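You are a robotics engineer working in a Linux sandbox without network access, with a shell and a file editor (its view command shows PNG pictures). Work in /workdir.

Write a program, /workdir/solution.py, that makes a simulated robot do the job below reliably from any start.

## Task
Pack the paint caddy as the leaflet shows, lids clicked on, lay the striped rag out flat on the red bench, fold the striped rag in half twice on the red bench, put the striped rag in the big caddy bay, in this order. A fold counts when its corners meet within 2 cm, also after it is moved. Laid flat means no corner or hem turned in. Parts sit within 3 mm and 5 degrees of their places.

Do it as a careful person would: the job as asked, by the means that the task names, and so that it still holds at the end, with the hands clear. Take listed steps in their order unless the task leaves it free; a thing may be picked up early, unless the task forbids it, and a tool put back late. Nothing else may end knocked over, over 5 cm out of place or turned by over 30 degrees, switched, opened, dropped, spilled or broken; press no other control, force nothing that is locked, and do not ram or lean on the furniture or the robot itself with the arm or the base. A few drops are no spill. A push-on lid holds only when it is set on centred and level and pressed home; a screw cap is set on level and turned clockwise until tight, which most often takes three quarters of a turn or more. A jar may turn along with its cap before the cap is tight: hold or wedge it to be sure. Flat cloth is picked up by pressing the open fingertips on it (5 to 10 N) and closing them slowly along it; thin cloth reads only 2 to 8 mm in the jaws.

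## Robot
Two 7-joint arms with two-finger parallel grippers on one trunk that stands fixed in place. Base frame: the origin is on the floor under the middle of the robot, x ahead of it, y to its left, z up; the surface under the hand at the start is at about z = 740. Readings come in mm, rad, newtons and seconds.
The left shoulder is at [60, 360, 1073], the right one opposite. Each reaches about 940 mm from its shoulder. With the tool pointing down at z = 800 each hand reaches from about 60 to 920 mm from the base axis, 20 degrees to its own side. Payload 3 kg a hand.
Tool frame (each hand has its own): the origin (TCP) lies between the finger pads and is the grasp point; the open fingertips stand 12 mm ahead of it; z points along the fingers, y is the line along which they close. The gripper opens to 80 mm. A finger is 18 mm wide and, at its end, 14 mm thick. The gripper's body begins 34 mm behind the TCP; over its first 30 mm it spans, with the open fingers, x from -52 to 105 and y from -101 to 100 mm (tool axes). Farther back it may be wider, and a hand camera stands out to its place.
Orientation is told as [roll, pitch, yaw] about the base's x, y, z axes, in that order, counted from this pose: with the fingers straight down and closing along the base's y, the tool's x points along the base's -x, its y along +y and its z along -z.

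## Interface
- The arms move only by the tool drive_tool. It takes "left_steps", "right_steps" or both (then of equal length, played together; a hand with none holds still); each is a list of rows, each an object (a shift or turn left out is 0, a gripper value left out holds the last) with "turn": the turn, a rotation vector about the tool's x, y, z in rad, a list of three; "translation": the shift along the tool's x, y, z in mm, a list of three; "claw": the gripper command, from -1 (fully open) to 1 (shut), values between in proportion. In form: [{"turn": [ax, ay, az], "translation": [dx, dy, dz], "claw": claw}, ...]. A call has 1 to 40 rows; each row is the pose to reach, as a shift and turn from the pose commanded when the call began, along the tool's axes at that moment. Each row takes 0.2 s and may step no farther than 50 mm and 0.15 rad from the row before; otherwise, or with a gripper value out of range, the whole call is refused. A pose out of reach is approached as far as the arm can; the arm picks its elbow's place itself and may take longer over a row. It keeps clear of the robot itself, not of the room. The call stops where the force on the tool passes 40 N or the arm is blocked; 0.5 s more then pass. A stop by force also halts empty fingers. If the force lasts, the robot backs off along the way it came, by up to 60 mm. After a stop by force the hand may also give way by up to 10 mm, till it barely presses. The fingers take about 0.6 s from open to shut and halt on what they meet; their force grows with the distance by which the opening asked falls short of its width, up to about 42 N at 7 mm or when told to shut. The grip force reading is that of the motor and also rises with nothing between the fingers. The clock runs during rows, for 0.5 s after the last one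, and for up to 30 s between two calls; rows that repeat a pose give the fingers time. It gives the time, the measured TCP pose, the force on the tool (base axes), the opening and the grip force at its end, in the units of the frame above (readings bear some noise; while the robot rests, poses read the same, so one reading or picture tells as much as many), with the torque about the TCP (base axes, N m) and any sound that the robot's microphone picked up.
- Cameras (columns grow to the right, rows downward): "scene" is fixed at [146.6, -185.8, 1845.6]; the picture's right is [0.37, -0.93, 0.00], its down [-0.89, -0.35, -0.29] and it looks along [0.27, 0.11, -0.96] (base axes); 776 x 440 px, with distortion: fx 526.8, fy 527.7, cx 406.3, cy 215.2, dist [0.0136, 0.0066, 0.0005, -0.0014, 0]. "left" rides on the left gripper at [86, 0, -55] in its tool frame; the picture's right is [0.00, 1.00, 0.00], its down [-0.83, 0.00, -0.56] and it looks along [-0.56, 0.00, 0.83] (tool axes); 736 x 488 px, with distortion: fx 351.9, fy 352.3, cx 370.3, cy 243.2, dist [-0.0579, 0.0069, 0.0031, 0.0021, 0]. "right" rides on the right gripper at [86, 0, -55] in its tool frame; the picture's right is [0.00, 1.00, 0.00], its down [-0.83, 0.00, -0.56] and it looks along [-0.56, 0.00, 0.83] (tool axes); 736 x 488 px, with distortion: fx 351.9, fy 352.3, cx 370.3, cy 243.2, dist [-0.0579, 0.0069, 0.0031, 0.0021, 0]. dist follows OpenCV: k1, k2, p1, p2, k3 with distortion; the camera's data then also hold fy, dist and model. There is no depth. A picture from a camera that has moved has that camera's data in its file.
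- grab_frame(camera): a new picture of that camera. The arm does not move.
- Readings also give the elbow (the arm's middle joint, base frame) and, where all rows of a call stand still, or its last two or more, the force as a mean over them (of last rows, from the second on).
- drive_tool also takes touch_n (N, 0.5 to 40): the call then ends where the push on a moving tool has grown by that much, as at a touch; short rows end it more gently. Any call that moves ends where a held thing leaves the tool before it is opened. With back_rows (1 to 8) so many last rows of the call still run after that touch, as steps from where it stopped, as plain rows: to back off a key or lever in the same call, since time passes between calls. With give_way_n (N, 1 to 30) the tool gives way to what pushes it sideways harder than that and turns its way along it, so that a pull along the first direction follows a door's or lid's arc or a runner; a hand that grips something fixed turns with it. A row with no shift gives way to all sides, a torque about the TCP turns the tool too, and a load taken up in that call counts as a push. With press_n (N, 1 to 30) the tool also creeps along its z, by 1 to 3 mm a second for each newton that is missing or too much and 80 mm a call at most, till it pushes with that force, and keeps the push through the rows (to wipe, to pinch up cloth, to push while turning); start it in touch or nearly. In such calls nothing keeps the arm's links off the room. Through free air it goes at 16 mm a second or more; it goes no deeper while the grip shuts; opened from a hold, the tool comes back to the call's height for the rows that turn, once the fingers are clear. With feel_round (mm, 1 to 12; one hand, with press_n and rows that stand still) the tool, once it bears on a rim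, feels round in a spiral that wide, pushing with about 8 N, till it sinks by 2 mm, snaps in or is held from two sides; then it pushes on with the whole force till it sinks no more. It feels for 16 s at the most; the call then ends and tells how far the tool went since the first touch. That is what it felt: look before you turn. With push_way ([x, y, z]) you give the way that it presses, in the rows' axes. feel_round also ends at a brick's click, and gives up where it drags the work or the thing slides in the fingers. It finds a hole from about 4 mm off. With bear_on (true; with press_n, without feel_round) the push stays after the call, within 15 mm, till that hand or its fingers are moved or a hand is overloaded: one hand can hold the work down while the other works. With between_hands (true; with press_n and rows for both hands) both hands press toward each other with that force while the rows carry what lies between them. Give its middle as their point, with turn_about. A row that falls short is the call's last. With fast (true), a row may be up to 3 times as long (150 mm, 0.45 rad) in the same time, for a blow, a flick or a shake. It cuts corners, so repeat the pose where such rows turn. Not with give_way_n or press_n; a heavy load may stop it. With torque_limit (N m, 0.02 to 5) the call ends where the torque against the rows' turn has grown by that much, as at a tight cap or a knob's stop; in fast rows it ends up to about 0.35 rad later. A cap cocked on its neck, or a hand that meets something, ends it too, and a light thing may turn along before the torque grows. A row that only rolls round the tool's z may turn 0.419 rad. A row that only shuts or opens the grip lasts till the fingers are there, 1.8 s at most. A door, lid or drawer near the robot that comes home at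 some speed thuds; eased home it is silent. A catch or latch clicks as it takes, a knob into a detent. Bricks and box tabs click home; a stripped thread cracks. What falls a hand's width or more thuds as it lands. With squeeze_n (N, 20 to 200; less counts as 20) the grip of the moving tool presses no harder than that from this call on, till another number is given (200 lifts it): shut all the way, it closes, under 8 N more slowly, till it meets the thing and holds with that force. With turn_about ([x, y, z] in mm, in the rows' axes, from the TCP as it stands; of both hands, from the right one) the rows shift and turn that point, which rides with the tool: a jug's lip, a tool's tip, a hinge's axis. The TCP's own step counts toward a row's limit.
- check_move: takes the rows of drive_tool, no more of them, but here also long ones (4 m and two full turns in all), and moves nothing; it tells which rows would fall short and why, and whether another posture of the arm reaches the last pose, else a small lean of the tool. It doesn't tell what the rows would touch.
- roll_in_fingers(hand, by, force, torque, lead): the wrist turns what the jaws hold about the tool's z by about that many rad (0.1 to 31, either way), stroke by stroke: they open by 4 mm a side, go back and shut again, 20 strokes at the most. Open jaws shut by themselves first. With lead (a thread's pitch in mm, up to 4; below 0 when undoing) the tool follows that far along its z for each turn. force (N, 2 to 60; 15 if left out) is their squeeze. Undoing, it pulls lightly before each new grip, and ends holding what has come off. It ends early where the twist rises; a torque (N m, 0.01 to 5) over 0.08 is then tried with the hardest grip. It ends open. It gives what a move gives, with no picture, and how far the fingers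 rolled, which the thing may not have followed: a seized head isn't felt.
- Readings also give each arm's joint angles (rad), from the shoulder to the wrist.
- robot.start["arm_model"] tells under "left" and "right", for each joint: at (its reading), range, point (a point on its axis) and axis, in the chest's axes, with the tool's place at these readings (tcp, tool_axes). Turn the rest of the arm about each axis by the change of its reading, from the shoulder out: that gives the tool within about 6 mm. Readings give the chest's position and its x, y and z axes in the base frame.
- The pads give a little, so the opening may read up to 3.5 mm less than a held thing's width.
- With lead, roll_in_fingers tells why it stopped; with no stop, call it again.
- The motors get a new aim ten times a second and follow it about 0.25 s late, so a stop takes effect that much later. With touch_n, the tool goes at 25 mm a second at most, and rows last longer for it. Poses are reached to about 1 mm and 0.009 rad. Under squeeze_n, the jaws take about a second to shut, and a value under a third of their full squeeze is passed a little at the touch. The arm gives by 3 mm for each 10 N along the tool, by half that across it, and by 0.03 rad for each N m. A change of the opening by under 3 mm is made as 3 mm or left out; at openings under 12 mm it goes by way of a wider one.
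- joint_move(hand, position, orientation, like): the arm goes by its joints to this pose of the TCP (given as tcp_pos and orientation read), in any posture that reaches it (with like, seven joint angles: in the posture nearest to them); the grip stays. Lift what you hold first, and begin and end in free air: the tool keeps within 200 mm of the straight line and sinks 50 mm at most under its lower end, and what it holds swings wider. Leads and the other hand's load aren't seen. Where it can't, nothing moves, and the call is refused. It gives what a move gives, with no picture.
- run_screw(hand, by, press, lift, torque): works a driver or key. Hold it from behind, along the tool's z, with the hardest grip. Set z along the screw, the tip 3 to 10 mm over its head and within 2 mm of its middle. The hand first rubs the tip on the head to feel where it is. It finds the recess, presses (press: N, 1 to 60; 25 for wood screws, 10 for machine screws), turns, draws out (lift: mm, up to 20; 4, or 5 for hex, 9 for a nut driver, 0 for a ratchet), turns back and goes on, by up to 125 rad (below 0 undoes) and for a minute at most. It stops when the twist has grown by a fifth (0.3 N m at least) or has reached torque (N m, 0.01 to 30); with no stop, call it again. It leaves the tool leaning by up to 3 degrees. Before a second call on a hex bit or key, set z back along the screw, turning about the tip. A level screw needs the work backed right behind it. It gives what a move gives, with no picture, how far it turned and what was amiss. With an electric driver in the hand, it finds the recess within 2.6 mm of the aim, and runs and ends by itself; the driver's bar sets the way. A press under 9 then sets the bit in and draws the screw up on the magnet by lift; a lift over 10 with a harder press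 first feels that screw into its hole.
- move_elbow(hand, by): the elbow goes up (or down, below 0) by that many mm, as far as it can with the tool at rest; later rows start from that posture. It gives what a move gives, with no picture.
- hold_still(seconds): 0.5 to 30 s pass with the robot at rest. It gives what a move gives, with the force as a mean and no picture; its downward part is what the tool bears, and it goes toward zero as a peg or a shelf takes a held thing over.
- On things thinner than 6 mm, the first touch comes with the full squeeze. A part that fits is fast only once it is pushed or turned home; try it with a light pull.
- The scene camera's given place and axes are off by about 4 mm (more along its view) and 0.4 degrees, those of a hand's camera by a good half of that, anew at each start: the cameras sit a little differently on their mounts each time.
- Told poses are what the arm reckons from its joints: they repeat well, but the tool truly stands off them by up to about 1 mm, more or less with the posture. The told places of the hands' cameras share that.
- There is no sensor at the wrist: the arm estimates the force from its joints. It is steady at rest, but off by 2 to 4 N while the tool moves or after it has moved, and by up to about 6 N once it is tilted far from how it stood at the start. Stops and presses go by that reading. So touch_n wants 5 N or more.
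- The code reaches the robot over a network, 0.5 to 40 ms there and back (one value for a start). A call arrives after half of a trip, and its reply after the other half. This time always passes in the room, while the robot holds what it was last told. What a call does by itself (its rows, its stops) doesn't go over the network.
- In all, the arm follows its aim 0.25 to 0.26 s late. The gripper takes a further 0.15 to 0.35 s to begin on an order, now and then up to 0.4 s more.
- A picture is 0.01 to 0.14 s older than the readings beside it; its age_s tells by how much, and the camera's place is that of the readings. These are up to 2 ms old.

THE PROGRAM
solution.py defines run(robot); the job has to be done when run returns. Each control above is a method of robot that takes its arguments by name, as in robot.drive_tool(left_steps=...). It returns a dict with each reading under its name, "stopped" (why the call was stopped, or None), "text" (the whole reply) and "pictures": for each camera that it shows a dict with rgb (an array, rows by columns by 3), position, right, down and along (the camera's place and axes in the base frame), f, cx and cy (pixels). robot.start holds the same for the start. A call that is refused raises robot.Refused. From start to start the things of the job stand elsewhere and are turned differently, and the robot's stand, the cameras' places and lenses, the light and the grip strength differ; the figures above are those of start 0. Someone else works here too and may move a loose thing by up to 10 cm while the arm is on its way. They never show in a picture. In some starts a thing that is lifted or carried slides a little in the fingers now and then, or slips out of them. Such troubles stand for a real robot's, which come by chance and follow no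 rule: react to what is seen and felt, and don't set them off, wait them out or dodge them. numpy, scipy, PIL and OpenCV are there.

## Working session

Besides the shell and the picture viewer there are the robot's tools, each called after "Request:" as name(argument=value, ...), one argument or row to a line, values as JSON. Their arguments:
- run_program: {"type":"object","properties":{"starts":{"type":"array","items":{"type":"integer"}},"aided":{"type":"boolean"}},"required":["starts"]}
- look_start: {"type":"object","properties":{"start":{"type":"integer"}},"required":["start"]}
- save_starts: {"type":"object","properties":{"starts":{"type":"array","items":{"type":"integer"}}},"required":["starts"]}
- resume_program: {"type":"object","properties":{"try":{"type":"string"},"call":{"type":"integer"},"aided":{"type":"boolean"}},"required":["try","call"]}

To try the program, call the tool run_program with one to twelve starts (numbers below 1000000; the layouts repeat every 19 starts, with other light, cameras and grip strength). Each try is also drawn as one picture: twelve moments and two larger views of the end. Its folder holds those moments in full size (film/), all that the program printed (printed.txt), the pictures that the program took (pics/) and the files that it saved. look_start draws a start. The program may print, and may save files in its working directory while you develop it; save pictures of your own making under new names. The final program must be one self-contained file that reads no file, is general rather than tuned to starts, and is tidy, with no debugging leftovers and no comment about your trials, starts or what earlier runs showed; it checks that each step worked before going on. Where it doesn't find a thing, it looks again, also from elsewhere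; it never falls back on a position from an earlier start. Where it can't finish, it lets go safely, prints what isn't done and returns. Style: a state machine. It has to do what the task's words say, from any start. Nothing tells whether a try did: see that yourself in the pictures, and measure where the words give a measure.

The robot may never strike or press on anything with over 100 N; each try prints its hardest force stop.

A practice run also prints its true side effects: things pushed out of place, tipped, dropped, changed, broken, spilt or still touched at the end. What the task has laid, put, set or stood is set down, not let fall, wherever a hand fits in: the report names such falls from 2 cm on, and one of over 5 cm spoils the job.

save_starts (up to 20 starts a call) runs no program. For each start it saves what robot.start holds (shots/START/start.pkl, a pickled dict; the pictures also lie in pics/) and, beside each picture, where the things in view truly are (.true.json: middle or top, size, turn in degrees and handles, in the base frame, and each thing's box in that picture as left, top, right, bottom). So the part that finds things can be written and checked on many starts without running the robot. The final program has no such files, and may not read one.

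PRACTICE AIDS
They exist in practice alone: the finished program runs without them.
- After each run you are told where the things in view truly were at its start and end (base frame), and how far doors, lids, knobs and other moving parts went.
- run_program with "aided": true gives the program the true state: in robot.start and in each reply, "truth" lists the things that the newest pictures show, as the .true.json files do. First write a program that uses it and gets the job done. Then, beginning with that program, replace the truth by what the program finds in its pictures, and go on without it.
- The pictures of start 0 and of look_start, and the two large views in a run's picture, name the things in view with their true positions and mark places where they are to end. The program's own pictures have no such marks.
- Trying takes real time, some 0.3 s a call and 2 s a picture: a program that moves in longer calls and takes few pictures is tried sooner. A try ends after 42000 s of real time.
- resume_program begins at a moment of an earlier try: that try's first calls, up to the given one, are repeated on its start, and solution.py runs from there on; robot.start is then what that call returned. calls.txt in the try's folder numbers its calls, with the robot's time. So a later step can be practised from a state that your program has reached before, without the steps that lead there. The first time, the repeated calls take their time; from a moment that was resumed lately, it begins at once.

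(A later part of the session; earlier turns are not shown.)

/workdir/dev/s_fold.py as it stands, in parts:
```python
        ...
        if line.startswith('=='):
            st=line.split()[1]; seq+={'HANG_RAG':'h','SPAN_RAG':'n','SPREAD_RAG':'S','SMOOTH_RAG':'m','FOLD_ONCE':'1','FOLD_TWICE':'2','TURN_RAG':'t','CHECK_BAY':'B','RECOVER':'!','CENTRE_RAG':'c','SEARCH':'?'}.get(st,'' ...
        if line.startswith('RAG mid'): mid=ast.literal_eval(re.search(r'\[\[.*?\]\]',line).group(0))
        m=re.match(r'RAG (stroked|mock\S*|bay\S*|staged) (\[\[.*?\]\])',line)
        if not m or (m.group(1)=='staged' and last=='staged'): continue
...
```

Request:
run_program(
  starts=[133,135,137,139,140,141,143,145,146,148,150,151],
  aided=true,
)

```text
start 133: the program ran to its end; ended at 1946 s after 1125 calls; force stops 2, the hardest at 54 N; side effects: none; picture: runs/041_start133/film.png
truly, at the start (base frame, mm): green sample pot middle [530.0, 365.0, 771.0], turned 177.0 degrees; blue sample pot middle [410.0, 213.0, 771.0], turned 136.0 degrees; yellow sample pot middle [537.0, 228.0, 771.0], turned -88.0 degrees; orange sample pot middle [442.0, 364.0, 771.0], turned -26.0 degrees; sash brush middle [500.0, -127.0, 748.0], turned 77.0 degrees; green pot lid middle [286.0, 138.0, 747.0], turned -69.0 degrees; blue pot lid middle [383.0, -31.0, 747.0], turned -178.0 degrees; yellow pot lid middle [326.0, 266.0, 747.0], turned -95.0 degrees; orange pot lid middle [244.0, -14.0, 747.0], turned 51.0 degrees; striped rag middle [531.0, 46.0, 756.0], its own corners [[411.0, 56.0, 741.0], [492.0, 109.0, 742.0], [686.0, 87.0, 741.0], [578.0, -31.0, 777.0]], 23% lying open; red bench top [570.0, -75.0, 740.0], turned -90.0 degrees; big caddy bay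 top [415.0, -281.0, 746.0], turned -90.0 degrees; leaflet middle [774.0, -325.0, 873.0], turned -88.0 degrees; paint caddy middle [415.0, -350.0, 758.0], turned -90.0 degrees
truly, at the end (base frame, mm): green sample pot middle [312.0, -424.0, 777.0], turned 53.0 degrees; blue sample pot middle [382.0, -423.0, 777.0], turned 136.0 degrees; yellow sample pot middle [450.0, -424.0, 777.0], turned -87.0 degrees; orange sample pot middle [518.0, -424.0, 777.0], turned -25.0 degrees; sash brush middle [416.0, -488.0, 768.0], turned -90.0 degrees; green pot lid middle [312.0, -424.0, 806.0], turned -69.0 degrees; blue pot lid middle [382.0, -423.0, 806.0], turned 127.0 degrees; yellow pot lid middle [450.0, -424.0, 806.0], turned -76.0 degrees; orange pot lid middle [518.0, -424.0, 806.0], turned 52.0 degrees; striped rag middle [397.0, 354.0, 755.0], its own corners [[409.0, 291.0, 750.0], [475.0, 335.0, 747.0], [346.0, 235.0, 743.0], [344.0, 294.0, 741.0]], 27% lying open; red bench top [570.0, -75.0, 740.0], turned -90.0 degrees; big caddy bay top [415.0, -280.0, 746.0], turned -90.0 degrees

start 135: the program ran to its end; ended at 1942 s after 1210 calls; force stops 2, the hardest at 46 N; side effects: none; picture: runs/041_start135/film.png
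truly, at the start (base frame, mm): green sample pot middle [553.0, 485.0, 771.0], turned -116.0 degrees; blue sample pot middle [442.0, 314.0, 771.0], turned 169.0 degrees; yellow sample pot middle [570.0, 288.0, 771.0], turned -168.0 degrees; orange sample pot middle [464.0, 459.0, 771.0], turned -19.0 degrees; sash brush middle [495.0, 10.0, 748.0], turned -112.0 degrees; green pot lid middle [351.0, 315.0, 747.0], turned 71.0 degrees; blue pot lid middle [330.0, 97.0, 747.0], turned 6.0 degrees; yellow pot lid middle [344.0, 529.0, 747.0], turned 48.0 degrees; orange pot lid middle [370.0, 209.0, 747.0], turned -10.0 degrees; striped rag middle [627.0, 158.0, 759.0], its own corners [[521.0, 162.0, 741.0], [625.0, 206.0, 741.0], [793.0, 192.0, 741.0], [614.0, 206.0, 794.0]], 23% lying open; red bench top [620.0, 25.0, 740.0], turned -90.0 degrees; big caddy bay top [465.0, -181.0, 746.0], turned -90.0 degrees; paint caddy middle [465.0, -250.0, 758.0], turned -90.0 degrees
truly, at the end (base frame, mm): green sample pot middle [362.0, -325.0, 777.0], turned -116.0 degrees; blue sample pot middle [431.0, -323.0, 777.0], turned 170.0 degrees; yellow sample pot middle [499.0, -324.0, 777.0], turned -168.0 degrees; orange sample pot middle [567.0, -324.0, 777.0], turned -18.0 degrees; sash brush middle [466.0, -388.0, 768.0], turned -90.0 degrees; green pot lid middle [362.0, -325.0, 806.0], turned 72.0 degrees; blue pot lid middle [431.0, -323.0, 806.0], turned 6.0 degrees; yellow pot lid middle [499.0, -324.0, 806.0], turned 48.0 degrees; orange pot lid middle [567.0, -324.0, 806.0], turned -10.0 degrees; striped rag middle [520.0, 278.0, 742.0], its own corners [[352.0, 86.0, 741.0], [625.0, 60.0, 754.0], [693.0, 475.0, 748.0], [413.0, 498.0, 749.0]], 98% lying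 open; red bench top [620.0, 25.0, 740.0], turned -90.0 degrees; big caddy bay top [465.0, -181.0, 746.0], turned -90.0 degrees; paint caddy middle [465.0, -250.0, 758.0], turned -90.0 degrees; leaflet middle [796.0, -240.0, 873.0], turned -98.0 degrees

start 137: the program ran to its end; ended at 1888 s after 1181 calls; force stops 1, the hardest at 40 N; side effects: none; picture: runs/041_start137/film.png
truly, at the start (base frame, mm): green sample pot middle [681.0, 237.0, 771.0], turned -92.0 degrees; blue sample pot middle [508.0, 75.0, 771.0], turned 86.0 degrees; yellow sample pot middle [443.0, 447.0, 771.0], turned -145.0 degrees; orange sample pot middle [589.0, 295.0, 771.0], turned -28.0 degrees; sash brush middle [582.0, -127.0, 748.0], turned -87.0 degrees; green pot lid middle [570.0, 171.0, 747.0], turned 64.0 degrees; blue pot lid middle [472.0, -10.0, 747.0], turned -112.0 degrees; yellow pot lid middle [438.0, 229.0, 747.0], turned 106.0 degrees; orange pot lid middle [616.0, 415.0, 747.0], turned -107.0 degrees; striped rag middle [681.0, 46.0, 756.0], its own corners [[561.0, 56.0, 741.0], [642.0, 109.0, 742.0], [836.0, 87.0, 741.0], [728.0, -31.0, 777.0]], 23% lying open; red bench top [720.0, -75.0, 740.0], turned -90.0 degrees; big caddy bay top [565.0, -281.0, 746.0], turned -90.0 degrees; paint caddy middle [565.0, -350.0, 758.0], turned -90.0 degrees
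truly, at the end (base frame, mm): green sample pot middle [462.0, -423.0, 777.0], turned -93.0 degrees; blue sample pot middle [532.0, -422.0, 777.0], turned 86.0 degrees; yellow sample pot middle [601.0, -423.0, 777.0], turned -145.0 degrees; orange sample pot middle [667.0, -423.0, 777.0], turned -33.0 degrees; sash brush middle [566.0, -485.0, 768.0], turned -89.0 degrees; green pot lid middle [462.0, -423.0, 806.0], turned 109.0 degrees; blue pot lid middle [532.0, -422.0, 806.0], turned -58.0 degrees; yellow pot lid middle [601.0, -423.0, 806.0], turned 105.0 degrees; orange pot lid middle [667.0, -423.0, 806.0], turned -104.0 degrees; striped rag middle [571.0, 237.0, 742.0], its own corners [[439.0, 465.0, 743.0], [726.0, 440.0, 742.0], [705.0, 14.0, 741.0], [433.0, 42.0, 741.0]], 98% lying open; red bench top [720.0, -75.0, 740.0], turned -90.0 degrees; big caddy bay top [565.0, -279.0, 746.0], turned -90.0 degrees; paint caddy middle [565.0, -348.0, 758.0], turned -90.0 degrees; leaflet middle [850.0, -331.0, 873.0], turned -82.0 degrees

start 139: the program ran to its end; ended at 1985 s after 1254 calls; force stops 0; side effects: none; picture: runs/041_start139/film.png
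truly, at the start (base frame, mm): green sample pot middle [560.0, 497.0, 771.0], turned -17.0 degrees; blue sample pot middle [487.0, 310.0, 771.0], turned 176.0 degrees; yellow sample pot middle [392.0, 546.0, 771.0], turned 97.0 degrees; orange sample pot middle [431.0, 393.0, 771.0], turned 54.0 degrees; sash brush middle [586.0, 67.0, 748.0], turned 97.0 degrees; green pot lid middle [648.0, 397.0, 747.0], turned 72.0 degrees; blue pot lid middle [378.0, 99.0, 747.0], turned -68.0 degrees; yellow pot lid middle [523.0, 396.0, 747.0], turned -10.0 degrees; orange pot lid middle [427.0, 216.0, 747.0], turned -110.0 degrees; striped rag middle [631.0, 196.0, 756.0], its own corners [[511.0, 206.0, 741.0], [592.0, 259.0, 742.0], [786.0, 237.0, 741.0], [678.0, 119.0, 777.0]], 23% lying open; red bench top [670.0, 75.0, 740.0], turned -90.0 degrees; big caddy bay top [515.0, -131.0, 746.0], turned -90.0 degrees; paint caddy middle [515.0, -200.0, 758.0], turned -90.0 degrees; leaflet middle [803.0, -259.0, 873.0], turned -82.0 degrees
truly, at the end (base frame, mm): green sample pot middle [412.0, -274.0, 777.0], turned -16.0 degrees; blue sample pot middle [481.0, -274.0, 777.0], turned 175.0 degrees; yellow sample pot middle [550.0, -276.0, 777.0], turned 99.0 degrees; orange sample pot middle [618.0, -275.0, 777.0], turned 111.0 degrees; sash brush middle [517.0, -338.0, 768.0], turned -89.0 degrees; green pot lid middle [412.0, -274.0, 806.0], turned 125.0 degrees; blue pot lid middle [481.0, -274.0, 806.0], turned -69.0 degrees; yellow pot lid middle [550.0, -276.0, 806.0], turned -10.0 degrees; orange pot lid middle [618.0, -275.0, 806.0], turned -110.0 degrees; striped rag middle [516.0, -133.0, 751.0], its own corners [[616.0, -70.0, 749.0], [602.0, -67.0,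 751.0], [629.0, -78.0, 753.0], [612.0, -56.0, 755.0]], 27% lying open; red bench top [670.0, 75.0, 740.0], turned -90.0 degrees; big caddy bay top [515.0, -131.0, 746.0], turned -90.0 degrees; paint caddy middle [515.0, -200.0, 758.0], turned -90.0 degrees; leaflet middle [803.0, -259.0, 873.0], turned -82.0 degrees

start 140: the program ran to its end; ended at 1806 s after 1183 calls; force stops 0; side effects: none; picture: runs/041_start140/film.png
truly, at the start (base frame, mm): green sample pot middle [509.0, 517.0, 771.0], turned 143.0 degrees; blue sample pot middle [616.0, 440.0, 771.0], turned 124.0 degrees; yellow sample pot middle [719.0, 365.0, 771.0], turned -21.0 degrees; orange sample pot middle [662.0, 254.0, 771.0], turned -140.0 degrees; sash brush middle [563.0, 48.0, 748.0], turned -96.0 degrees; green pot lid middle [397.0, 218.0, 747.0], turned 58.0 degrees; blue pot lid middle [437.0, 344.0, 747.0], turned 112.0 degrees; yellow pot lid middle [532.0, 331.0, 747.0], turned 39.0 degrees; orange pot lid middle [502.0, 223.0, 747.0], turned -139.0 degrees; striped rag middle [689.0, 161.0, 758.0], its own corners [[598.0, 166.0, 741.0], [647.0, 205.0, 741.0], [834.0, 206.0, 741.0], [650.0, 69.0, 741.0]], 26% lying open; red bench top [720.0, 25.0, 740.0], turned -90.0 degrees; big caddy bay top [565.0, -181.0, 746.0], turned -90.0 degrees
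truly, at the end (base frame, mm): green sample pot middle [463.0, -324.0, 777.0], turned 143.0 degrees; blue sample pot middle [532.0, -323.0, 777.0], turned 124.0 degrees; yellow sample pot middle [599.0, -324.0, 777.0], turned -20.0 degrees; orange sample pot middle [666.0, -324.0, 777.0], turned 149.0 degrees; sash brush middle [567.0, -388.0, 768.0], turned -89.0 degrees; green pot lid middle [463.0, -324.0, 806.0], turned 58.0 degrees; blue pot lid middle [532.0, -323.0, 806.0], turned 109.0 degrees; yellow pot lid middle [599.0, -324.0, 806.0], turned 39.0 degrees; orange pot lid middle [666.0, -324.0, 806.0], turned -142.0 degrees; striped rag middle [569.0, -181.0, 751.0], its own corners [[663.0, -109.0, 749.0], [669.0, -119.0, 751.0], [640.0, -92.0, 752.0], [663.0, -113.0, 751.0]], 26% lying open; red bench top [720.0, 25.0, 740.0], turned -90.0 degrees; big caddy bay top [565.0, -181.0, 746.0], turned -90.0 degrees; paint caddy middle [565.0, -250.0, 758.0], turned -90.0 degrees; leaflet middle [907.0, -220.0, 873.0], turned -102.0 degrees

start 141: the program ran to its end; ended at 2231 s after 1431 calls; force stops 2, the hardest at 40 N; side effects: pc rag is still touched; picture: runs/041_start141/film.png
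truly, at the start (base frame, mm): green sample pot middle [544.0, 562.0, 771.0], turned 48.0 degrees; blue sample pot middle [455.0, 542.0, 771.0], turned -68.0 degrees; yellow sample pot middle [770.0, 431.0, 771.0], turned -11.0 degrees; orange sample pot middle [783.0, 341.0, 771.0], turned 138.0 degrees; sash brush middle [666.0, 72.0, 748.0], turned 72.0 degrees; green pot lid middle [476.0, 427.0, 747.0], turned -121.0 degrees; blue pot lid middle [467.0, 184.0, 747.0], turned -8.0 degrees; yellow pot lid middle [575.0, 430.0, 747.0], turned -164.0 degrees; orange pot lid middle [565.0, 198.0, 747.0], turned -96.0 degrees; striped rag middle [731.0, 196.0, 756.0], its own corners [[611.0, 206.0, 741.0], [693.0, 259.0, 742.0], [886.0, 237.0, 741.0], [778.0, 119.0, 777.0]], 23% lying open; red bench top [770.0, 75.0, 740.0], turned -90.0 degrees; big caddy bay top [615.0, -131.0, 746.0], turned -90.0 degrees; paint caddy middle [615.0, -200.0, 758.0], turned -90.0 degrees
truly, at the end (base frame, mm): green sample pot middle [513.0, -274.0, 777.0], turned 49.0 degrees; blue sample pot middle [581.0, -274.0, 777.0], turned -67.0 degrees; yellow sample pot middle [650.0, -274.0, 777.0], turned -12.0 degrees; orange sample pot middle [718.0, -274.0, 777.0], turned 160.0 degrees; sash brush middle [616.0, -338.0, 768.0], turned -90.0 degrees; green pot lid middle [513.0, -274.0, 806.0], turned -122.0 degrees; blue pot lid middle [581.0, -274.0, 806.0], turned -8.0 degrees; yellow pot lid middle [650.0, -274.0, 806.0], turned -172.0 degrees; orange pot lid middle [718.0, -274.0, 806.0], turned -100.0 degrees; striped rag middle [610.0, 264.0, 743.0], its own corners [[469.0, 65.0, 750.0], [695.0, 41.0, 758.0], [783.0, 456.0, 745.0], [524.0, 489.0, 762.0]], 92% lying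 open; red bench top [770.0, 75.0, 740.0], turned -90.0 degrees; big caddy bay top [615.0, -130.0, 746.0], turned -90.0 degrees; paint caddy middle [615.0, -199.0, 758.0], turned -90.0 degrees

start 143: the program ran to its end; ended at 1903 s after 1113 calls; force stops 1, the hardest at 47 N; side effects: none; picture: runs/041_start143/film.png
truly, at the start (base frame, mm): green sample pot middle [347.0, 362.0, 771.0], turned -130.0 degrees; blue sample pot middle [376.0, 481.0, 771.0], turned 117.0 degrees; yellow sample pot middle [636.0, 238.0, 771.0], turned 118.0 degrees; orange sample pot middle [482.0, 472.0, 771.0], turned 11.0 degrees; sash brush middle [406.0, -22.0, 748.0], turned 115.0 degrees; green pot lid middle [337.0, 269.0, 747.0], turned -8.0 degrees; blue pot lid middle [379.0, 97.0, 747.0], turned 55.0 degrees; yellow pot lid middle [503.0, 225.0, 747.0], turned 122.0 degrees; orange pot lid middle [356.0, 186.0, 747.0], turned -83.0 degrees; striped rag middle [581.0, 96.0, 756.0], its own corners [[461.0, 106.0, 741.0], [542.0, 159.0, 742.0], [736.0, 137.0, 741.0], [628.0, 19.0, 777.0]], 23% lying open; red bench top [620.0, -25.0, 740.0], turned -90.0 degrees; big caddy bay top [465.0, -231.0, 746.0], turned -90.0 degrees; leaflet middle [755.0, -344.0, 873.0], turned -90.0 degrees; paint caddy middle [465.0, -300.0, 758.0], turned -90.0 degrees
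truly, at the end (base frame, mm): green sample pot middle [363.0, -373.0, 777.0], turned -130.0 degrees; blue sample pot middle [432.0, -372.0, 777.0], turned 118.0 degrees; yellow sample pot middle [499.0, -373.0, 777.0], turned 131.0 degrees; orange sample pot middle [568.0, -373.0, 777.0], turned 11.0 degrees; sash brush middle [465.0, -438.0, 768.0], turned -90.0 degrees; green pot lid middle [363.0, -373.0, 806.0], turned 104.0 degrees; blue pot lid middle [432.0, -372.0, 806.0], turned 78.0 degrees; yellow pot lid middle [499.0, -373.0, 806.0], turned 178.0 degrees; orange pot lid middle [568.0, -373.0, 806.0], turned -83.0 degrees; striped rag middle [542.0, 258.0, 742.0], its own corners [[656.0, 24.0, 742.0], [376.0, 63.0, 742.0], [429.0, 494.0, 741.0], [718.0, 450.0, 743.0]], 98% lying open; red bench top [620.0, -25.0, 740.0], turned -90.0 degrees; big caddy bay top [465.0, -230.0, 746.0], turned -90.0 degrees; leaflet middle [755.0, -344.0, 873.0], turned -90.0 degrees; paint caddy middle [465.0, -299.0, 758.0], turned -90.0 degrees

start 145: the program ran to its end; ended at 2007 s after 1240 calls; force stops 3, the hardest at 55 N; side effects: none; picture: runs/041_start145/film.png
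truly, at the start (base frame, mm): green sample pot middle [500.0, 158.0, 771.0], turned -104.0 degrees; blue sample pot middle [618.0, 233.0, 771.0], turned 66.0 degrees; yellow sample pot middle [598.0, 116.0, 771.0], turned -61.0 degrees; orange sample pot middle [497.0, 265.0, 771.0], turned -168.0 degrees; sash brush middle [562.0, -145.0, 748.0], turned -86.0 degrees; green pot lid middle [463.0, 66.0, 747.0], turned -178.0 degrees; blue pot lid middle [382.0, -3.0, 747.0], turned -178.0 degrees; yellow pot lid middle [383.0, 168.0, 747.0], turned -109.0 degrees; orange pot lid middle [391.0, 294.0, 747.0], turned -88.0 degrees; striped rag middle [616.0, -42.0, 755.0], its own corners [[494.0, -20.0, 741.0], [579.0, 27.0, 741.0], [743.0, 23.0, 741.0], [742.0, -171.0, 741.0]], 29% lying open; red bench top [670.0, -125.0, 740.0], turned -90.0 degrees; big caddy bay top [515.0, -331.0, 746.0], turned -90.0 degrees; leaflet middle [852.0, -313.0, 873.0], turned -94.0 degrees; paint caddy middle [515.0, -400.0, 758.0], turned -90.0 degrees
truly, at the end (base frame, mm): green sample pot middle [413.0, -472.0, 777.0], turned -100.0 degrees; blue sample pot middle [480.0, -471.0, 777.0], turned 64.0 degrees; yellow sample pot middle [548.0, -473.0, 777.0], turned -62.0 degrees; orange sample pot middle [618.0, -474.0, 777.0], turned -168.0 degrees; sash brush middle [515.0, -536.0, 768.0], turned -89.0 degrees; green pot lid middle [413.0, -472.0, 806.0], turned -149.0 degrees; blue pot lid middle [480.0, -471.0, 806.0], turned -179.0 degrees; yellow pot lid middle [548.0, -473.0, 806.0], turned -100.0 degrees; orange pot lid middle [618.0, -474.0, 806.0], turned -89.0 degrees; striped rag middle [561.0, 145.0, 743.0], its own corners [[708.0, 24.0, 744.0], [469.0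, 14.0, 745.0], [419.0, 360.0, 745.0], [709.0, 348.0, 741.0]], 86% lying open; red bench top [670.0, -125.0, 740.0], turned -90.0 degrees; big caddy bay top [516.0, -329.0, 746.0], turned -90.0 degrees; paint caddy middle [515.0, -398.0, 758.0], turned -90.0 degrees; leaflet middle [852.0, -313.0, 873.0], turned -94.0 degrees

start 146: the program ran to its end; ended at 1829 s after 1082 calls; force stops 0; side effects: none; picture: runs/041_start146/film.png
truly, at the start (base frame, mm): green sample pot middle [774.0, 391.0, 771.0], turned 17.0 degrees; blue sample pot middle [520.0, 525.0, 771.0], turned 135.0 degrees; yellow sample pot middle [657.0, 419.0, 771.0], turned -12.0 degrees; orange sample pot middle [699.0, 304.0, 771.0], turned 152.0 degrees; sash brush middle [584.0, 47.0, 748.0], turned -76.0 degrees; green pot lid middle [552.0, 334.0, 747.0], turned -31.0 degrees; blue pot lid middle [496.0, 207.0, 747.0], turned 54.0 degrees; yellow pot lid middle [434.0, 363.0, 747.0], turned 84.0 degrees; orange pot lid middle [407.0, 240.0, 747.0], turned -81.0 degrees; striped rag middle [669.0, 177.0, 761.0], its own corners [[555.0, 180.0, 741.0], [632.0, 237.0, 741.0], [817.0, 233.0, 741.0], [674.0, 68.0, 755.0]], 24% lying open; red bench top [720.0, 75.0, 740.0], turned -90.0 degrees; big caddy bay top [565.0, -131.0, 746.0], turned -90.0 degrees; paint caddy middle [565.0, -200.0, 758.0], turned -90.0 degrees; leaflet middle [878.0, -270.0, 873.0], turned -73.0 degrees
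truly, at the end (base frame, mm): green sample pot middle [462.0, -275.0, 777.0], turned 17.0 degrees; blue sample pot middle [530.0, -273.0, 777.0], turned 134.0 degrees; yellow sample pot middle [598.0, -275.0, 777.0], turned -12.0 degrees; orange sample pot middle [668.0, -274.0, 777.0], turned 152.0 degrees; sash brush middle [564.0, -338.0, 768.0], turned -90.0 degrees; green pot lid middle [462.0, -275.0, 806.0], turned -31.0 degrees; blue pot lid middle [530.0, -273.0, 806.0], turned 54.0 degrees; yellow pot lid middle [598.0, -275.0, 806.0], turned 83.0 degrees; orange pot lid middle [668.0, -274.0, 806.0], turned -80.0 degrees; striped rag middle [575.0, 288.0, 742.0], its own corners [[461.0, 522.0, 754.0], [747.0, 480.0, 741.0], [689.0, 52.0, 748.0], [422.0, 109.0, 741.0]], 97% lying open; red bench top [720.0, 75.0, 740.0], turned -90.0 degrees; big caddy bay top [565.0, -131.0, 746.0], turned -90.0 degrees; paint caddy middle [565.0, -200.0, 758.0], turned -90.0 degrees; leaflet middle [878.0, -270.0, 873.0], turned -73.0 degrees

start 148: the program ran to its end; ended at 2074 s after 1325 calls; force stops 0; side effects: none; picture: runs/041_start148/film.png
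truly, at the start (base frame, mm): green sample pot middle [600.0, 513.0, 771.0], turned 169.0 degrees; blue sample pot middle [857.0, 445.0, 771.0], turned 175.0 degrees; yellow sample pot middle [487.0, 221.0, 771.0], turned 29.0 degrees; orange sample pot middle [803.0, 340.0, 771.0], turned -88.0 degrees; sash brush middle [544.0, 30.0, 748.0], turned -99.0 degrees; green pot lid middle [639.0, 424.0, 747.0], turned 7.0 degrees; blue pot lid middle [528.0, 129.0, 747.0], turned -65.0 degrees; yellow pot lid middle [469.0, 567.0, 747.0], turned 144.0 degrees; orange pot lid middle [542.0, 321.0, 747.0], turned -140.0 degrees; striped rag middle [731.0, 196.0, 756.0], its own corners [[611.0, 206.0, 741.0], [692.0, 259.0, 742.0], [886.0, 237.0, 741.0], [778.0, 119.0, 777.0]], 23% lying open; red bench top [770.0, 75.0, 740.0], turned -90.0 degrees; big caddy bay top [615.0, -131.0, 746.0], turned -90.0 degrees; paint caddy middle [615.0, -200.0, 758.0], turned -90.0 degrees
truly, at the end (base frame, mm): green sample pot middle [514.0, -275.0, 777.0], turned 168.0 degrees; blue sample pot middle [582.0, -273.0, 777.0], turned 173.0 degrees; yellow sample pot middle [650.0, -275.0, 777.0], turned 30.0 degrees; orange sample pot middle [718.0, -274.0, 777.0], turned -84.0 degrees; sash brush middle [615.0, -338.0, 768.0], turned -90.0 degrees; green pot lid middle [514.0, -275.0, 806.0], turned 7.0 degrees; blue pot lid middle [582.0, -273.0, 806.0], turned -67.0 degrees; yellow pot lid middle [650.0, -275.0, 806.0], turned 144.0 degrees; striped rag middle [618.0, -132.0, 751.0], its own corners [[727.0, -59.0, 747.0], [715.0, -60.0, 750.0], [717.0, -65.0, 749.0], [718.0, -73.0, 766.0]], 26% lying open; red bench top [770.0, 75.0, 740.0], turned -90.0 degrees; big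 caddy bay top [615.0, -130.0, 746.0], turned -90.0 degrees; paint caddy middle [615.0, -199.0, 758.0], turned -90.0 degrees

start 150: the program ran to its end; ended at 1900 s after 1181 calls; force stops 0; side effects: none; picture: runs/041_start150/film.png
truly, at the start (base frame, mm): green sample pot middle [748.0, 242.0, 771.0], turned 158.0 degrees; blue sample pot middle [475.0, 402.0, 771.0], turned 145.0 degrees; yellow sample pot middle [527.0, 277.0, 771.0], turned 54.0 degrees; orange sample pot middle [660.0, 217.0, 771.0], turned 18.0 degrees; sash brush middle [602.0, -63.0, 748.0], turned -92.0 degrees; green pot lid middle [400.0, 292.0, 747.0], turned -88.0 degrees; blue pot lid middle [457.0, 79.0, 747.0], turned 70.0 degrees; yellow pot lid middle [645.0, 404.0, 747.0], turned 23.0 degrees; orange pot lid middle [478.0, 188.0, 747.0], turned 1.0 degrees; striped rag middle [679.0, 84.0, 759.0], its own corners [[565.0, 83.0, 741.0], [657.0, 145.0, 743.0], [843.0, 122.0, 741.0], [709.0, -20.0, 741.0]], 26% lying open; red bench top [720.0, -25.0, 740.0], turned -90.0 degrees; big caddy bay top [565.0, -231.0, 746.0], turned -90.0 degrees; paint caddy middle [565.0, -300.0, 758.0], turned -90.0 degrees; leaflet middle [867.0, -251.0, 873.0], turned -87.0 degrees
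truly, at the end (base frame, mm): green sample pot middle [463.0, -376.0, 777.0], turned 162.0 degrees; blue sample pot middle [530.0, -374.0, 777.0], turned 144.0 degrees; yellow sample pot middle [599.0, -375.0, 777.0], turned 58.0 degrees; orange sample pot middle [668.0, -375.0, 777.0], turned 18.0 degrees; sash brush middle [567.0, -439.0, 768.0], turned -90.0 degrees; green pot lid middle [463.0, -376.0, 806.0], turned -88.0 degrees; blue pot lid middle [530.0, -374.0, 806.0], turned 69.0 degrees; yellow pot lid middle [599.0, -375.0, 806.0], turned 33.0 degrees; orange pot lid middle [668.0, -375.0, 806.0], turned 2.0 degrees; striped rag middle [565.0, -233.0, 750.0], its own corners [[668.0, -158.0, 752.0], [666.0, -164.0, 749.0], [670.0, -165.0, 747.0], [667.0, -160.0, 754.0]], 26% lying open; big caddy bay top [565.0, -231.0, 746.0], turned -90.0 degrees; paint caddy middle [565.0, -300.0, 758.0], turned -90.0 degrees; leaflet middle [867.0, -251.0, 873.0], turned -87.0 degrees

start 151: the program ran to its end; ended at 2085 s after 1300 calls; force stops 6, the hardest at 54 N; side effects: none; picture: runs/041_start151/film.png
truly, at the start (base frame, mm): green sample pot middle [717.0, 267.0, 771.0], turned -178.0 degrees; blue sample pot middle [455.0, 239.0, 771.0], turned -104.0 degrees; yellow sample pot middle [545.0, 360.0, 771.0], turned 12.0 degrees; orange sample pot middle [616.0, 250.0, 771.0], turned 42.0 degrees; sash brush middle [475.0, -72.0, 748.0], turned 98.0 degrees; green pot lid middle [362.0, 312.0, 747.0], turned -120.0 degrees; blue pot lid middle [414.0, 14.0, 747.0], turned -178.0 degrees; yellow pot lid middle [354.0, 456.0, 747.0], turned 116.0 degrees; orange pot lid middle [359.0, 151.0, 747.0], turned 138.0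 degrees; striped rag middle [632.0, 85.0, 763.0], its own corners [[515.0, 104.0, 741.0], [597.0, 143.0, 741.0], [760.0, 133.0, 741.0], [642.0, 3.0, 741.0]], 21% lying open; red bench top [620.0, -25.0, 740.0], turned -90.0 degrees; big caddy bay top [465.0, -231.0, 746.0], turned -90.0 degrees; leaflet middle [808.0, -256.0, 873.0], turned -97.0 degrees; paint caddy middle [465.0, -300.0, 758.0], turned -90.0 degrees
truly, at the end (base frame, mm): green sample pot middle [362.0, -376.0, 777.0], turned -177.0 degrees; blue sample pot middle [430.0, -373.0, 777.0], turned -101.0 degrees; yellow sample pot middle [500.0, -374.0, 777.0], turned 11.0 degrees; orange sample pot middle [568.0, -375.0, 777.0], turned 37.0 degrees; sash brush middle [467.0, -439.0, 768.0], turned -90.0 degrees; green pot lid middle [362.0, -376.0, 806.0], turned -121.0 degrees; blue pot lid middle [430.0, -373.0, 806.0], turned -179.0 degrees; yellow pot lid middle [500.0, -374.0, 806.0], turned 116.0 degrees; orange pot lid middle [568.0, -375.0, 806.0], turned 138.0 degrees; striped rag middle [533.0, 263.0, 744.0], its own corners [[658.0, 141.0, 749.0], [410.0, 93.0, 741.0], [412.0, 485.0, 748.0], [682.0, 443.0, 741.0]], 83% lying open; red bench top [620.0, -25.0, 740.0], turned -90.0 degrees; big caddy bay top [465.0, -231.0, 746.0], turned -90.0 degrees; paint caddy middle [465.0, -300.0, 758.0], turned -90.0 degrees; leaflet middle [808.0, -256.0, 873.0], turned -97.0 degrees
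```

```bash
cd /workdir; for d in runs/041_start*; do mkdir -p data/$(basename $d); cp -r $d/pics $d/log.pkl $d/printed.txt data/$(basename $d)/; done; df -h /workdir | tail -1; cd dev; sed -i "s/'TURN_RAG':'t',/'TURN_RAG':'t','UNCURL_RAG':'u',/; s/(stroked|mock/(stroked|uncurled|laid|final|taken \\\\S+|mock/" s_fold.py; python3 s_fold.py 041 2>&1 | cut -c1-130
```

```text
/dev/vda        252G   16G   66G  20% /
133 F1 far dx   4 dy  -5 z  4  6 | near dx   6 dy  -2 z  1  2
133     stroked                x [ 0 -2  6 20] y [ 0 -7 -4 12] z [ 1  2 19 12] xy 29 3d 31
133     uncurled               x [ 0  0  2 18] y [ 0 -6  0 15] z [ 1  2 14  2] xy 28 3d 28
133     staged                 x [  0   6   0 -10] y [ 0 -2  2 21] z [ 1  2 14  2] xy 28 3d 28
133     taken 20.0             x [ 0  0  5 21] y [ 0 -7 -1 15] z [ 1  2 16  1] xy 30 3d 30
133     laid                   x [ 0  4 14 31] y [ 0 -7 -1 13] z [ 7  9 22  7] xy 34 3d 34
133     bay                    x [ 0  4 14 31] y [ 0 -7 -1 13] z [ 7  9 22  7] xy 34 3d 34
133     final                  x [ 0  4 14 31] y [ 0 -7 -1 13] z [ 7  9 22  7] xy 34 3d 34
133 == hhhhnS!h!hh!h!hn!SmmSmmSmmhnSmmSmmSm12ut!!BhhnhhnS!hh 5078
135 F1 far dx   7 dy  -2 z  1 16 | near dx  -3 dy  -2 z  6 13
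135     stroked                x [  0  -1 -14  -2] y [ 0  5 -4  3] z [ 3  6 12 18] xy 16 3d 17
135     uncurled               x [  0   0 -15  -2] y [ 0  6 -3  2] z [ 3  5 10  6] xy 17 3d 18
135     staged                 x [ 0 -6  2 -2] y [  0   0 -15  -2] z [ 3  5 10  6] xy 17 3d 18
135     taken 9.0              x [  0  -1 -12  -2] y [ 0  5 -6  2] z [ 3  5 11  6] xy 16 3d 17
135     laid                   x [  0  -2 -12  -6] y [ 0  5 -5  2] z [10 13 18 16] xy 14 3d 15
135     bay                    x [  0  -2 -12  -6] y [ 0  5 -5  2] z [10 13 18 16] xy 14 3d 15
135     final                  x [  0  -2 -12  -6] y [ 0  5 -5  2] z [10 13 18 16] xy 14 3d 15
135 F1 far dx  -5 dy -18 z  3 15 | near dx  -3 dy  -5 z  7 10
135     stroked                x [ 0 -2 -3  2] y [ 0  3 13  4] z [2 3 1 9] xy 13 3d 13
135     uncurled               x [ 0 -3 -7  1] y [ 0  2 12  5] z [1 3 1 8] xy 14 3d 14
135     staged                 x [  0  -3 -13  -5] y [ 0 -3 -5  2] z [1 3 1 8] xy 14 3d 14
135     taken 20.0             x [ 0 -2 -3  2] y [ 0  3 13  7] z [1 2 1 9] xy 13 3d 13
135     laid                   x [ 0  1  6 23] y [ 0  2 11 13] z [10 12  8 17] xy 26 3d 27
135     bay                    x [ 0  1  6 23] y [ 0  1 11 13] z [10 12  8 17] xy 26 3d 27
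135     final                  x [ 0  0  6 23] y [ 0  2 11 13] z [10 12  8 18] xy 26 3d 28
135 == hnSmmSmmSmmSmmhnSmmSm12utBhnhnSm12utBcBhnhnhnSmmSm 5033
137 F1 far dx  -3 dy  -6 z  8 12 | near dx   3 dy  -1 z  4  4
137     stroked                x [ 0 -1 -2  6] y [ 0 -4  3  2] z [ 2  2  3 15] xy 9 3d 16
137     uncurled               x [ 0 -2 -3  7] y [ 0 -3  3  4] z [1 2 3 6] xy 11 3d 12
137     staged                 x [ 0  3 -3 -3] y [ 0 -2 -3  7] z [1 2 3 6] xy 11 3d 12
137     taken 20.0             x [ 0 -1 -1 16] y [ 0 -3  1  2] z [2 3 4 7] xy 18 3d 18
137     laid                   x [ 0 -2 -2 18] y [ 0 -3 -1 -5] z [ 9 10 11 15] xy 20 3d 21
137     bay                    x [ 0 -2 -2 18] y [ 0 -3 -1 -6] z [ 9 10 11 15] xy 21 3d 21
137     final                  x [ 0 -2 -2 18] y [ 0 -3 -1 -6] z [ 9 10 11 15] xy 21 3d 21
137 F1 far dx   6 dy   3 z  1  8 | near dx  -2 dy   8 z  1  5
137     stroked                x [  0   6   3 180] y [   0    2    0 -137] z [1 3 4 2] xy 226 3d 226
137     uncurled               x [  0   3   1 188] y [   0    1   -1 -126] z [1 3 4 2] xy 226 3d 226
137 == !?!?!?!??h!hhn!hnSSm12utBhhhnSmmSm12uh!hhhhhnhnhnSmm 5012
139 F1 far dx   4 dy  -4 z  1 15 | near dx  -3 dy  -3 z  1  8
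139     stroked                x [  0  -4 -12  -2] y [ 0  3  5 10] z [1 3 2 9] xy 13 3d 13
139     uncurled               x [  0  -3 -12   2] y [ 0  4  8 11] z [1 2 2 5] xy 14 3d 15
139     staged                 x [  0  -4  -8 -11] y [  0  -3 -12   2] z [1 2 2 5] xy 14 3d 15
139     taken 9.0              x [  0  -4 -10   2] y [ 0  4  6 10] z [1 3 4 7] xy 13 3d 13
139     laid                   x [ 0 -2 -7 -1] y [0 3 6 8] z [ 7 11 12 17] xy 9 3d 13
139     bay                    x [ 0 -2 -7  0] y [0 3 6 8] z [ 7 11 12 17] xy 9 3d 13
139     final                  x [ 0 -2 -7  0] y [0 3 6 8] z [ 7 11 12 17] xy 9 3d 13
139 F1 far dx  22 dy   1 z  1 16 | near dx -22 dy  19 z 10 11
139     stroked                x [  0  15 -16  28] y [ 0 29 24 25] z [3 1 1 5] xy 44 3d 44
139     uncurled               x [  0  15 -15  37] y [ 0 26 25 17] z [3 1 1 5] xy 53 3d 53
139 F1 far dx  21 dy   7 z  4 21 | near dx  -3 dy   9 z 12 11
139     stroked                x [ 0 13  8 15] y [  0   3 -14  14] z [ 6  5  5 10] xy 29 3d 29
139     uncurled               x [ 0 13 10 14] y [  0   5 -12  14] z [5 4 4 7] xy 26 3d 26
139     staged                 x [  0  -3  13 -12] y [ 0 13  7 16] z [5 4 4 7] xy 27 3d 27
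139     taken 20.0             x [ 0 13 10 15] y [  0   6 -11  16] z [4 4 4 8] xy 27 3d 28
139     laid                   x [ 0 14  9 22] y [  0   3 -11  15] z [14  9 11 13] xy 29 3d 29
139     bay                    x [ 0 14 10 22] y [  0   4 -10  16] z [14  9 11 13] xy 29 3d 29
139     final                  x [ 0 14 11 22] y [  0   4 -10  17] z [15  9 11 13] xy 29 3d 29
139 == !?!!?hhnhnSmmSm12utBhnhnSSSmmSm12uhhhnSmmSm12utBcB 4947
140 F1 far dx   2 dy  -2 z  6  7 | near dx  15 dy  -2 z  1  9
140     stroked                x [ 0 -2 -4 14] y [  0 -15   4   5] z [1 3 8 5] xy 26 3d 26
140     uncurled               x [ 0 -1 -2 15] y [  0 -15   5   7] z [1 3 6 4] xy 27 3d 27
140     staged                 x [ 0 14 -5 -4] y [ 0 -4 -1 16] z [1 3 6 4] xy 27 3d 27
140     taken 20.0             x [ 0  0  0 19] y [  0 -14   6   9] z [1 3 7 4] xy 30 3d 30
140     laid                   x [ 0  1  3 20] y [  0 -12   7   9] z [ 7  9 13 10] xy 28 3d 28
140     bay                    x [ 0  1  3 20] y [  0 -12   6   9] z [ 7  9 13 10] xy 28 3d 28
140     final                  x [ 0  1  3 20] y [  0 -12   6   9] z [ 7  9 13 10] xy 28 3d 28
140 F1 far dx  -2 dy   2 z  9 12 | near dx  11 dy  16 z  1  5
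140     stroked                x [  0  18   2 186] y [   0  -13    2 -137] z [ 1  3 15 12] xy 231 3d 231
140     uncurled               x [  0  17   1 184] y [   0  -11    4 -137] z [ 1  3  7 12] xy 231 3d 231
140 F1 far dx  -2 dy   1 z 11 16 | near dx   2 dy  -2 z  7  7
140     stroked                x [  0  -1 -10  -2] y [  0  -4 -25   7] z [ 4  4  3 10] xy 33 3d 34
140     uncurled               x [  0  -1 -18   2] y [  0  -3 -26   7] z [5 5 8 1] xy 39 3d 39
140     staged                 x [ 0  3 24 -7] y [  0  -2 -21   2] z [5 5 8 1] xy 39 3d 39
140     taken 20.0             x [  0   1 -18   7] y [  0  -2 -25   7] z [3 4 6 1] xy 41 3d 41
140     laid                   x [  0   3 -13   8] y [  0  -1 -25   6] z [10 11 11 13] xy 37 3d 37
140     bay                    x [  0   3 -13   8] y [  0  -1 -25   6] z [10 11 11 13] xy 37 3d 37
140     final                  x [  0   4 -17  10] y [  0   0 -23   6] z [ 9 11 12 11] xy 40 3d 40
140 == hn!SSmmSm12utBhhhhhnSmmSmm12uhnSmmSm12utBcBcB 4338
141 F1 far dx   2 dy  -5 z  1 14 | near dx   3 dy  -4 z  5 11
141     stroked                x [ 0 -3 -1  8] y [ 0 -5  4  4] z [ 3  8  7 13] xy 14 3d 15
141     uncurled               x [ 0 -4 -2 10] y [ 0 -4  4  5] z [2 7 5 5] xy 17 3d 17
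141     staged                 x [ 0  3 -4 -4] y [ 0 -5 -2 10] z [2 7 5 5] xy 17 3d 17
141     taken 20.0             x [ 0 -4 -1 11] y [ 0 -4  3  6] z [2 7 6 5] xy 18 3d 18
141     laid                   x [ 0 -1  2 18] y [ 0 -3  4  8] z [10 13 11 11] xy 22 3d 22
141     bay                    x [ 0  0  2 18] y [ 0 -2  5  9] z [10 13 12 11] xy 21 3d 21
141     final                  x [ 0  0  2 18] y [ 0 -2  5  8] z [10 13 12 11] xy 21 3d 21
141 == !??hnS!m12uttBhnhnSSmmS!SmmhnS!SmmS!S!hnSmmSmmSmmS!h!SmmS!S 5015
143 F1 far dx  -5 dy  -1 z  2 12 | near dx  -4 dy  -1 z  6  8
143     stroked                x [ 0  0 -2  3] y [ 0  3 15 10] z [ 5  8 12 16] xy 15 3d 17
143     uncurled               x [ 0  0 -3  6] y [ 0  2 13 11] z [ 4  6 10 12] xy 13 3d 15
143     staged                 x [  0  -3 -14 -11] y [ 0  0 -1  7] z [ 4  6 10 12] xy 14 3d 15
143     taken 9.0              x [ 0 -1 -3  6] y [ 0  3 13 13] z [ 6  8 11 12] xy 14 3d 16
143     laid                   x [ 0  0 -1  2] y [ 0  4 14 13] z [12 14 16 22] xy 14 3d 17
143     bay                    x [ 0  0 -1  2] y [ 0  4 14 13] z [12 14 16 22] xy 14 3d 17
143     final                  x [ 0  0 -1  2] y [ 0  4 14 13] z [12 14 16 22] xy 14 3d 17
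143 == !????h!hhnS!h!hnhhn!SSmmSmmSm12utBh!hhhhnhnhhnSmmSm1 5029
145 F1 far dx   4 dy   0 z  1 11 | near dx   5 dy  -5 z  5 10
145     stroked                x [ 0 -1 -1  6] y [ 0 -3  3  7] z [ 1  2 14 15] xy 12 3d 18
145     uncurled               x [ 0 -2 -2  6] y [ 0 -4  2  7] z [ 1  2 13 12] xy 14 3d 17
145     staged                 x [ 0  3 -3 -7] y [ 0 -1 -2  7] z [ 1  2 13 12] xy 13 3d 16
145     taken 9.0              x [ 0 -1 -2  7] y [ 0 -3  3  9] z [ 1  2 14 12] xy 14 3d 18
145     laid                   x [ 0 -1 -2 -2] y [ 0 -3  5  7] z [ 8  9 19 21] xy 10 3d 16
145     bay                    x [ 0 -1 -2 -2] y [ 0 -3  4  7] z [ 8  9 19 21] xy 10 3d 16
145     final                  x [ 0 -1 -3 -3] y [ 0 -3  4  7] z [ 8  9 19 21] xy 10 3d 16
145 F1 far dx   7 dy -35 z 11  3 | near dx   3 dy  -7 z  8 19
145 F1 far dx  -7 dy -25 z  1  1 | near dx  -2 dy  -4 z  8 11
145     stroked                x [ 0 -5  9 51] y [ 0 -2  5 -2] z [ 4 12 19 27] xy 56 3d 58
145     uncurled               x [ 0 -7 14 53] y [ 0  0 -1 -6] z [ 3 10 15 20] xy 60 3d 61
145 == hnSmmSm12utBhnSSSS!hhnSmmSmmSm1hnSmmSm12uh!hhn!S!Smm 5050
146 F1 far dx   2 dy  -8 z  2  8 | near dx   6 dy -12 z  7  8
146     stroked                x [  0   1 -22   2] y [ 0  3  0 -7] z [ 2  4 13 25] xy 25 3d 28
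146     uncurled               x [  0   2 -25  -3] y [ 0  2 -2 -5] z [ 1  3 11 19] xy 27 3d 28
146     staged                 x [ 0 -2 -1  4] y [  0   2 -25  -4] z [ 1  3 11 19] xy 27 3d 28
146     taken 20.0             x [  0   1 -28  -5] y [ 0  3 -2 -1] z [ 1  2 11 18] xy 29 3d 31
146     laid                   x [  0   6 -21   0] y [0 5 1 4] z [ 7  9 16 24] xy 27 3d 28
146     bay                    x [  0   6 -21   0] y [0 5 1 4] z [ 7  9 16 24] xy 27 3d 28
146     final                  x [  0   5 -21   0] y [0 4 1 4] z [ 7  9 17 24] xy 26 3d 27
146 F1 far dx   0 dy   4 z  1 11 | near dx   6 dy   5 z  5 18
146     stroked                x [ 0  6  0 27] y [0 2 1 6] z [ 3  3 16 13] xy 28 3d 29
146     uncurled               x [ 0  5 -1 25] y [0 3 1 9] z [ 3  4 14 11] xy 27 3d 28
146     staged                 x [ 0 -2 -1 -5] y [ 0  5 -1 26] z [ 3  4 14 11] xy 27 3d 28
146     taken 9.0              x [ 0  5  2 28] y [ 0  2 -1  9] z [ 4  4 15 11] xy 29 3d 30
146     laid                   x [ 0  5  5 24] y [ 0  5  3 12] z [13 12 24 17] xy 27 3d 27
146     bay                    x [ 0  5  5 24] y [ 0  5  3 12] z [13 12 24 16] xy 27 3d 27
146     final                  x [ 0  5  5 24] y [ 0  5  3 12] z [13 12 24 17] xy 27 3d 27
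146 == hnSmmS!12utBcBhnSm12utBcBhhhhhhhn!S!hhnS!hnS!mSmm 5014
148 F1 far dx   1 dy  -2 z  1 13 | near dx   6 dy   4 z  1 20
148     stroked                x [ 0  0 -3 -1] y [0 0 6 7] z [ 1  6  8 14] xy 7 3d 15
148     uncurled               x [ 0 -1 -5  1] y [ 0 -1  7  4] z [ 1  4  6 11] xy 9 3d 11
148     staged                 x [ 0  1 -7 -4] y [ 0 -1 -5  1] z [ 1  4  6 11] xy 9 3d 11
148     taken 9.0              x [ 0  0 -3  3] y [0 0 6 4] z [ 1  6  8 11] xy 7 3d 11
148     laid                   x [ 0 -1 -4 -3] y [ 0 -1  6  4] z [ 7 13 15 18] xy 8 3d 12
148     bay                    x [ 0 -1 -4 -3] y [ 0 -1  5  3] z [ 7 13 15 18] xy 7 3d 12
148     final                  x [ 0 -1 -3 -2] y [ 0 -1  5  3] z [ 7 13 15 18] xy 6 3d 12
148 F1 far dx   1 dy  -9 z  1  5 | near dx  18 dy   8 z  1 24
148     stroked                x [ 0 -3  0 10] y [  0 -12   5   8] z [ 1 10  7 16] xy 24 3d 25
148     uncurled               x [ 0 -3  0 10] y [  0 -12   6   9] z [ 1  9  9 13] xy 25 3d 25
148     staged                 x [ 0 12 -6 -9] y [ 0 -3  0 10] z [ 1  9  9 13] xy 25 3d 25
148     taken 20.0             x [ 0 -3  0 15] y [  0 -12   5   7] z [ 1  9  6 20] xy 26 3d 28
148     laid                   x [ 0  3  7 24] y [  0 -11   6   4] z [ 7 19 16 26] xy 26 3d 31
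148     bay                    x [ 0  3  7 24] y [  0 -11   6   4] z [ 7 19 16 26] xy 26 3d 31
148     final                  x [ 0  3  6 23] y [  0 -11   7   5] z [ 7 19 16 26] xy 26 3d 30
148 F1 far dx -17 dy  13 z  1 18 | near dx   6 dy   0 z  5 15
148     stroked                x [ 0 -4  0 12] y [ 0 -4  7 -2] z [ 3  5  3 23] xy 16 3d 25
148     uncurled               x [ 0 -4 -1 17] y [ 0 -4  8  0] z [ 3  6  4 18] xy 21 3d 25
148     staged                 x [ 0  4 -8  0] y [ 0 -4  0 17] z [ 3  6  4 18] xy 21 3d 25
148     taken 9.0              x [ 0 -3  0 17] y [ 0 -5  7 -1] z [ 3  5  3 18] xy 20 3d 24
148     laid                   x [ 0 -5 -6  8] y [ 0 -3 10  1] z [ 9 10  7 25] xy 17 3d 25
148     bay                    x [ 0 -5 -6  8] y [ 0 -3 10  0] z [ 9 10  7 26] xy 17 3d 26
148     final                  x [ 0 -5 -6  8] y [ 0 -2 10  1] z [ 9 10  7 26] xy 17 3d 25
148 == h!hh!hhnS!m12utBhnSmmS!S!12uttBcBhnhnS!hhnS!hnSSm12utBcB 5410
150 F1 far dx   1 dy  -4 z  6  7 | near dx -20 dy -18 z  1 11
150 F1 far dx  -3 dy  -2 z 11 12 | near dx   2 dy  -1 z  1  7
150     stroked                x [ 0 -2 -8 -3] y [ 0 -4 -4 -3] z [1 3 5 8] xy 9 3d 10
150     uncurled               x [  0  -2 -10  -3] y [ 0 -3 -5 -3] z [1 2 5 8] xy 11 3d 12
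150     staged                 x [0 3 4 3] y [  0  -3 -11  -4] z [1 2 5 8] xy 12 3d 12
150     taken 9.0              x [  0  -3 -10  -4] y [ 0 -4 -5 -3] z [1 3 6 9] xy 11 3d 12
150     laid                   x [ 0 -1 -7 -5] y [ 0 -4 -2 -3] z [ 7  9 12 14] xy 7 3d 9
150     bay                    x [ 0 -1 -7 -5] y [ 0 -4 -2 -3] z [ 7  9 12 14] xy 7 3d 9
150     final                  x [ 0 -1 -7 -5] y [ 0 -4 -2 -3] z [ 7  9 12 14] xy 7 3d 9
150 == !?!?hn!SSm12hhn!!S!hhnSSSS!hhnSmmS!hhnhnSSmmSm12utB 4996
151 F1 far dx  11 dy  -4 z  1 17 | near dx  10 dy  -4 z  8  9
151     stroked                x [ 0 -5 -8  5] y [  0 -11   6   8] z [ 3  7  5 10] xy 21 3d 22
151     uncurled               x [ 0 -6 -8  4] y [  0 -10   5  10] z [3 6 5 4] xy 22 3d 22
151     staged                 x [ 0  9 -6 -9] y [ 0 -7 -7  6] z [3 6 5 4] xy 22 3d 22
151     taken 9.0              x [ 0 -5 -2 25] y [ 0 -9  8 20] z [4 8 5 2] xy 42 3d 42
151     laid                   x [ 0 -2  0 34] y [ 0 -6  9 32] z [12 15 11  7] xy 52 3d 53
151     bay                    x [ 0 -2  0 34] y [ 0 -6  9 32] z [12 15 11  7] xy 52 3d 53
151     final                  x [ 0 -2  0 34] y [ 0 -6  9 32] z [12 15 11  7] xy 52 3d 53
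151 F1 far dx  18 dy -20 z  5 13 | near dx  -3 dy   4 z 10  9
151     stroked                x [ 0  8 20  9] y [ 0  8  5 16] z [10  6  7  6] xy 21 3d 21
151     uncurled               x [ 0  8 21 10] y [ 0  7  4 16] z [8 4 5 4] xy 21 3d 22
151     staged                 x [  0  -8  -6 -17] y [ 0  8 21  9] z [8 4 5 4] xy 22 3d 22
151     taken 9.0              x [ 0  7 21 12] y [ 0  9  6 18] z [10  6  6  5] xy 22 3d 22
151     laid                   x [ 0  7 27 16] y [ 0 11  8 25] z [23 14 12 11] xy 30 3d 32
151     bay                    x [ 0  7 27 16] y [ 0 11  8 25] z [24 14 12 11] xy 30 3d 32
151     final                  x [ 0  8 28 19] y [ 0 10  5 23] z [23 13 12 10] xy 30 3d 33
151 == !?h!h!h!hnSmmSm12utBhnSmmSm12utBcBh!hhnS!!Sh!SSmmSmmSm 5007
```

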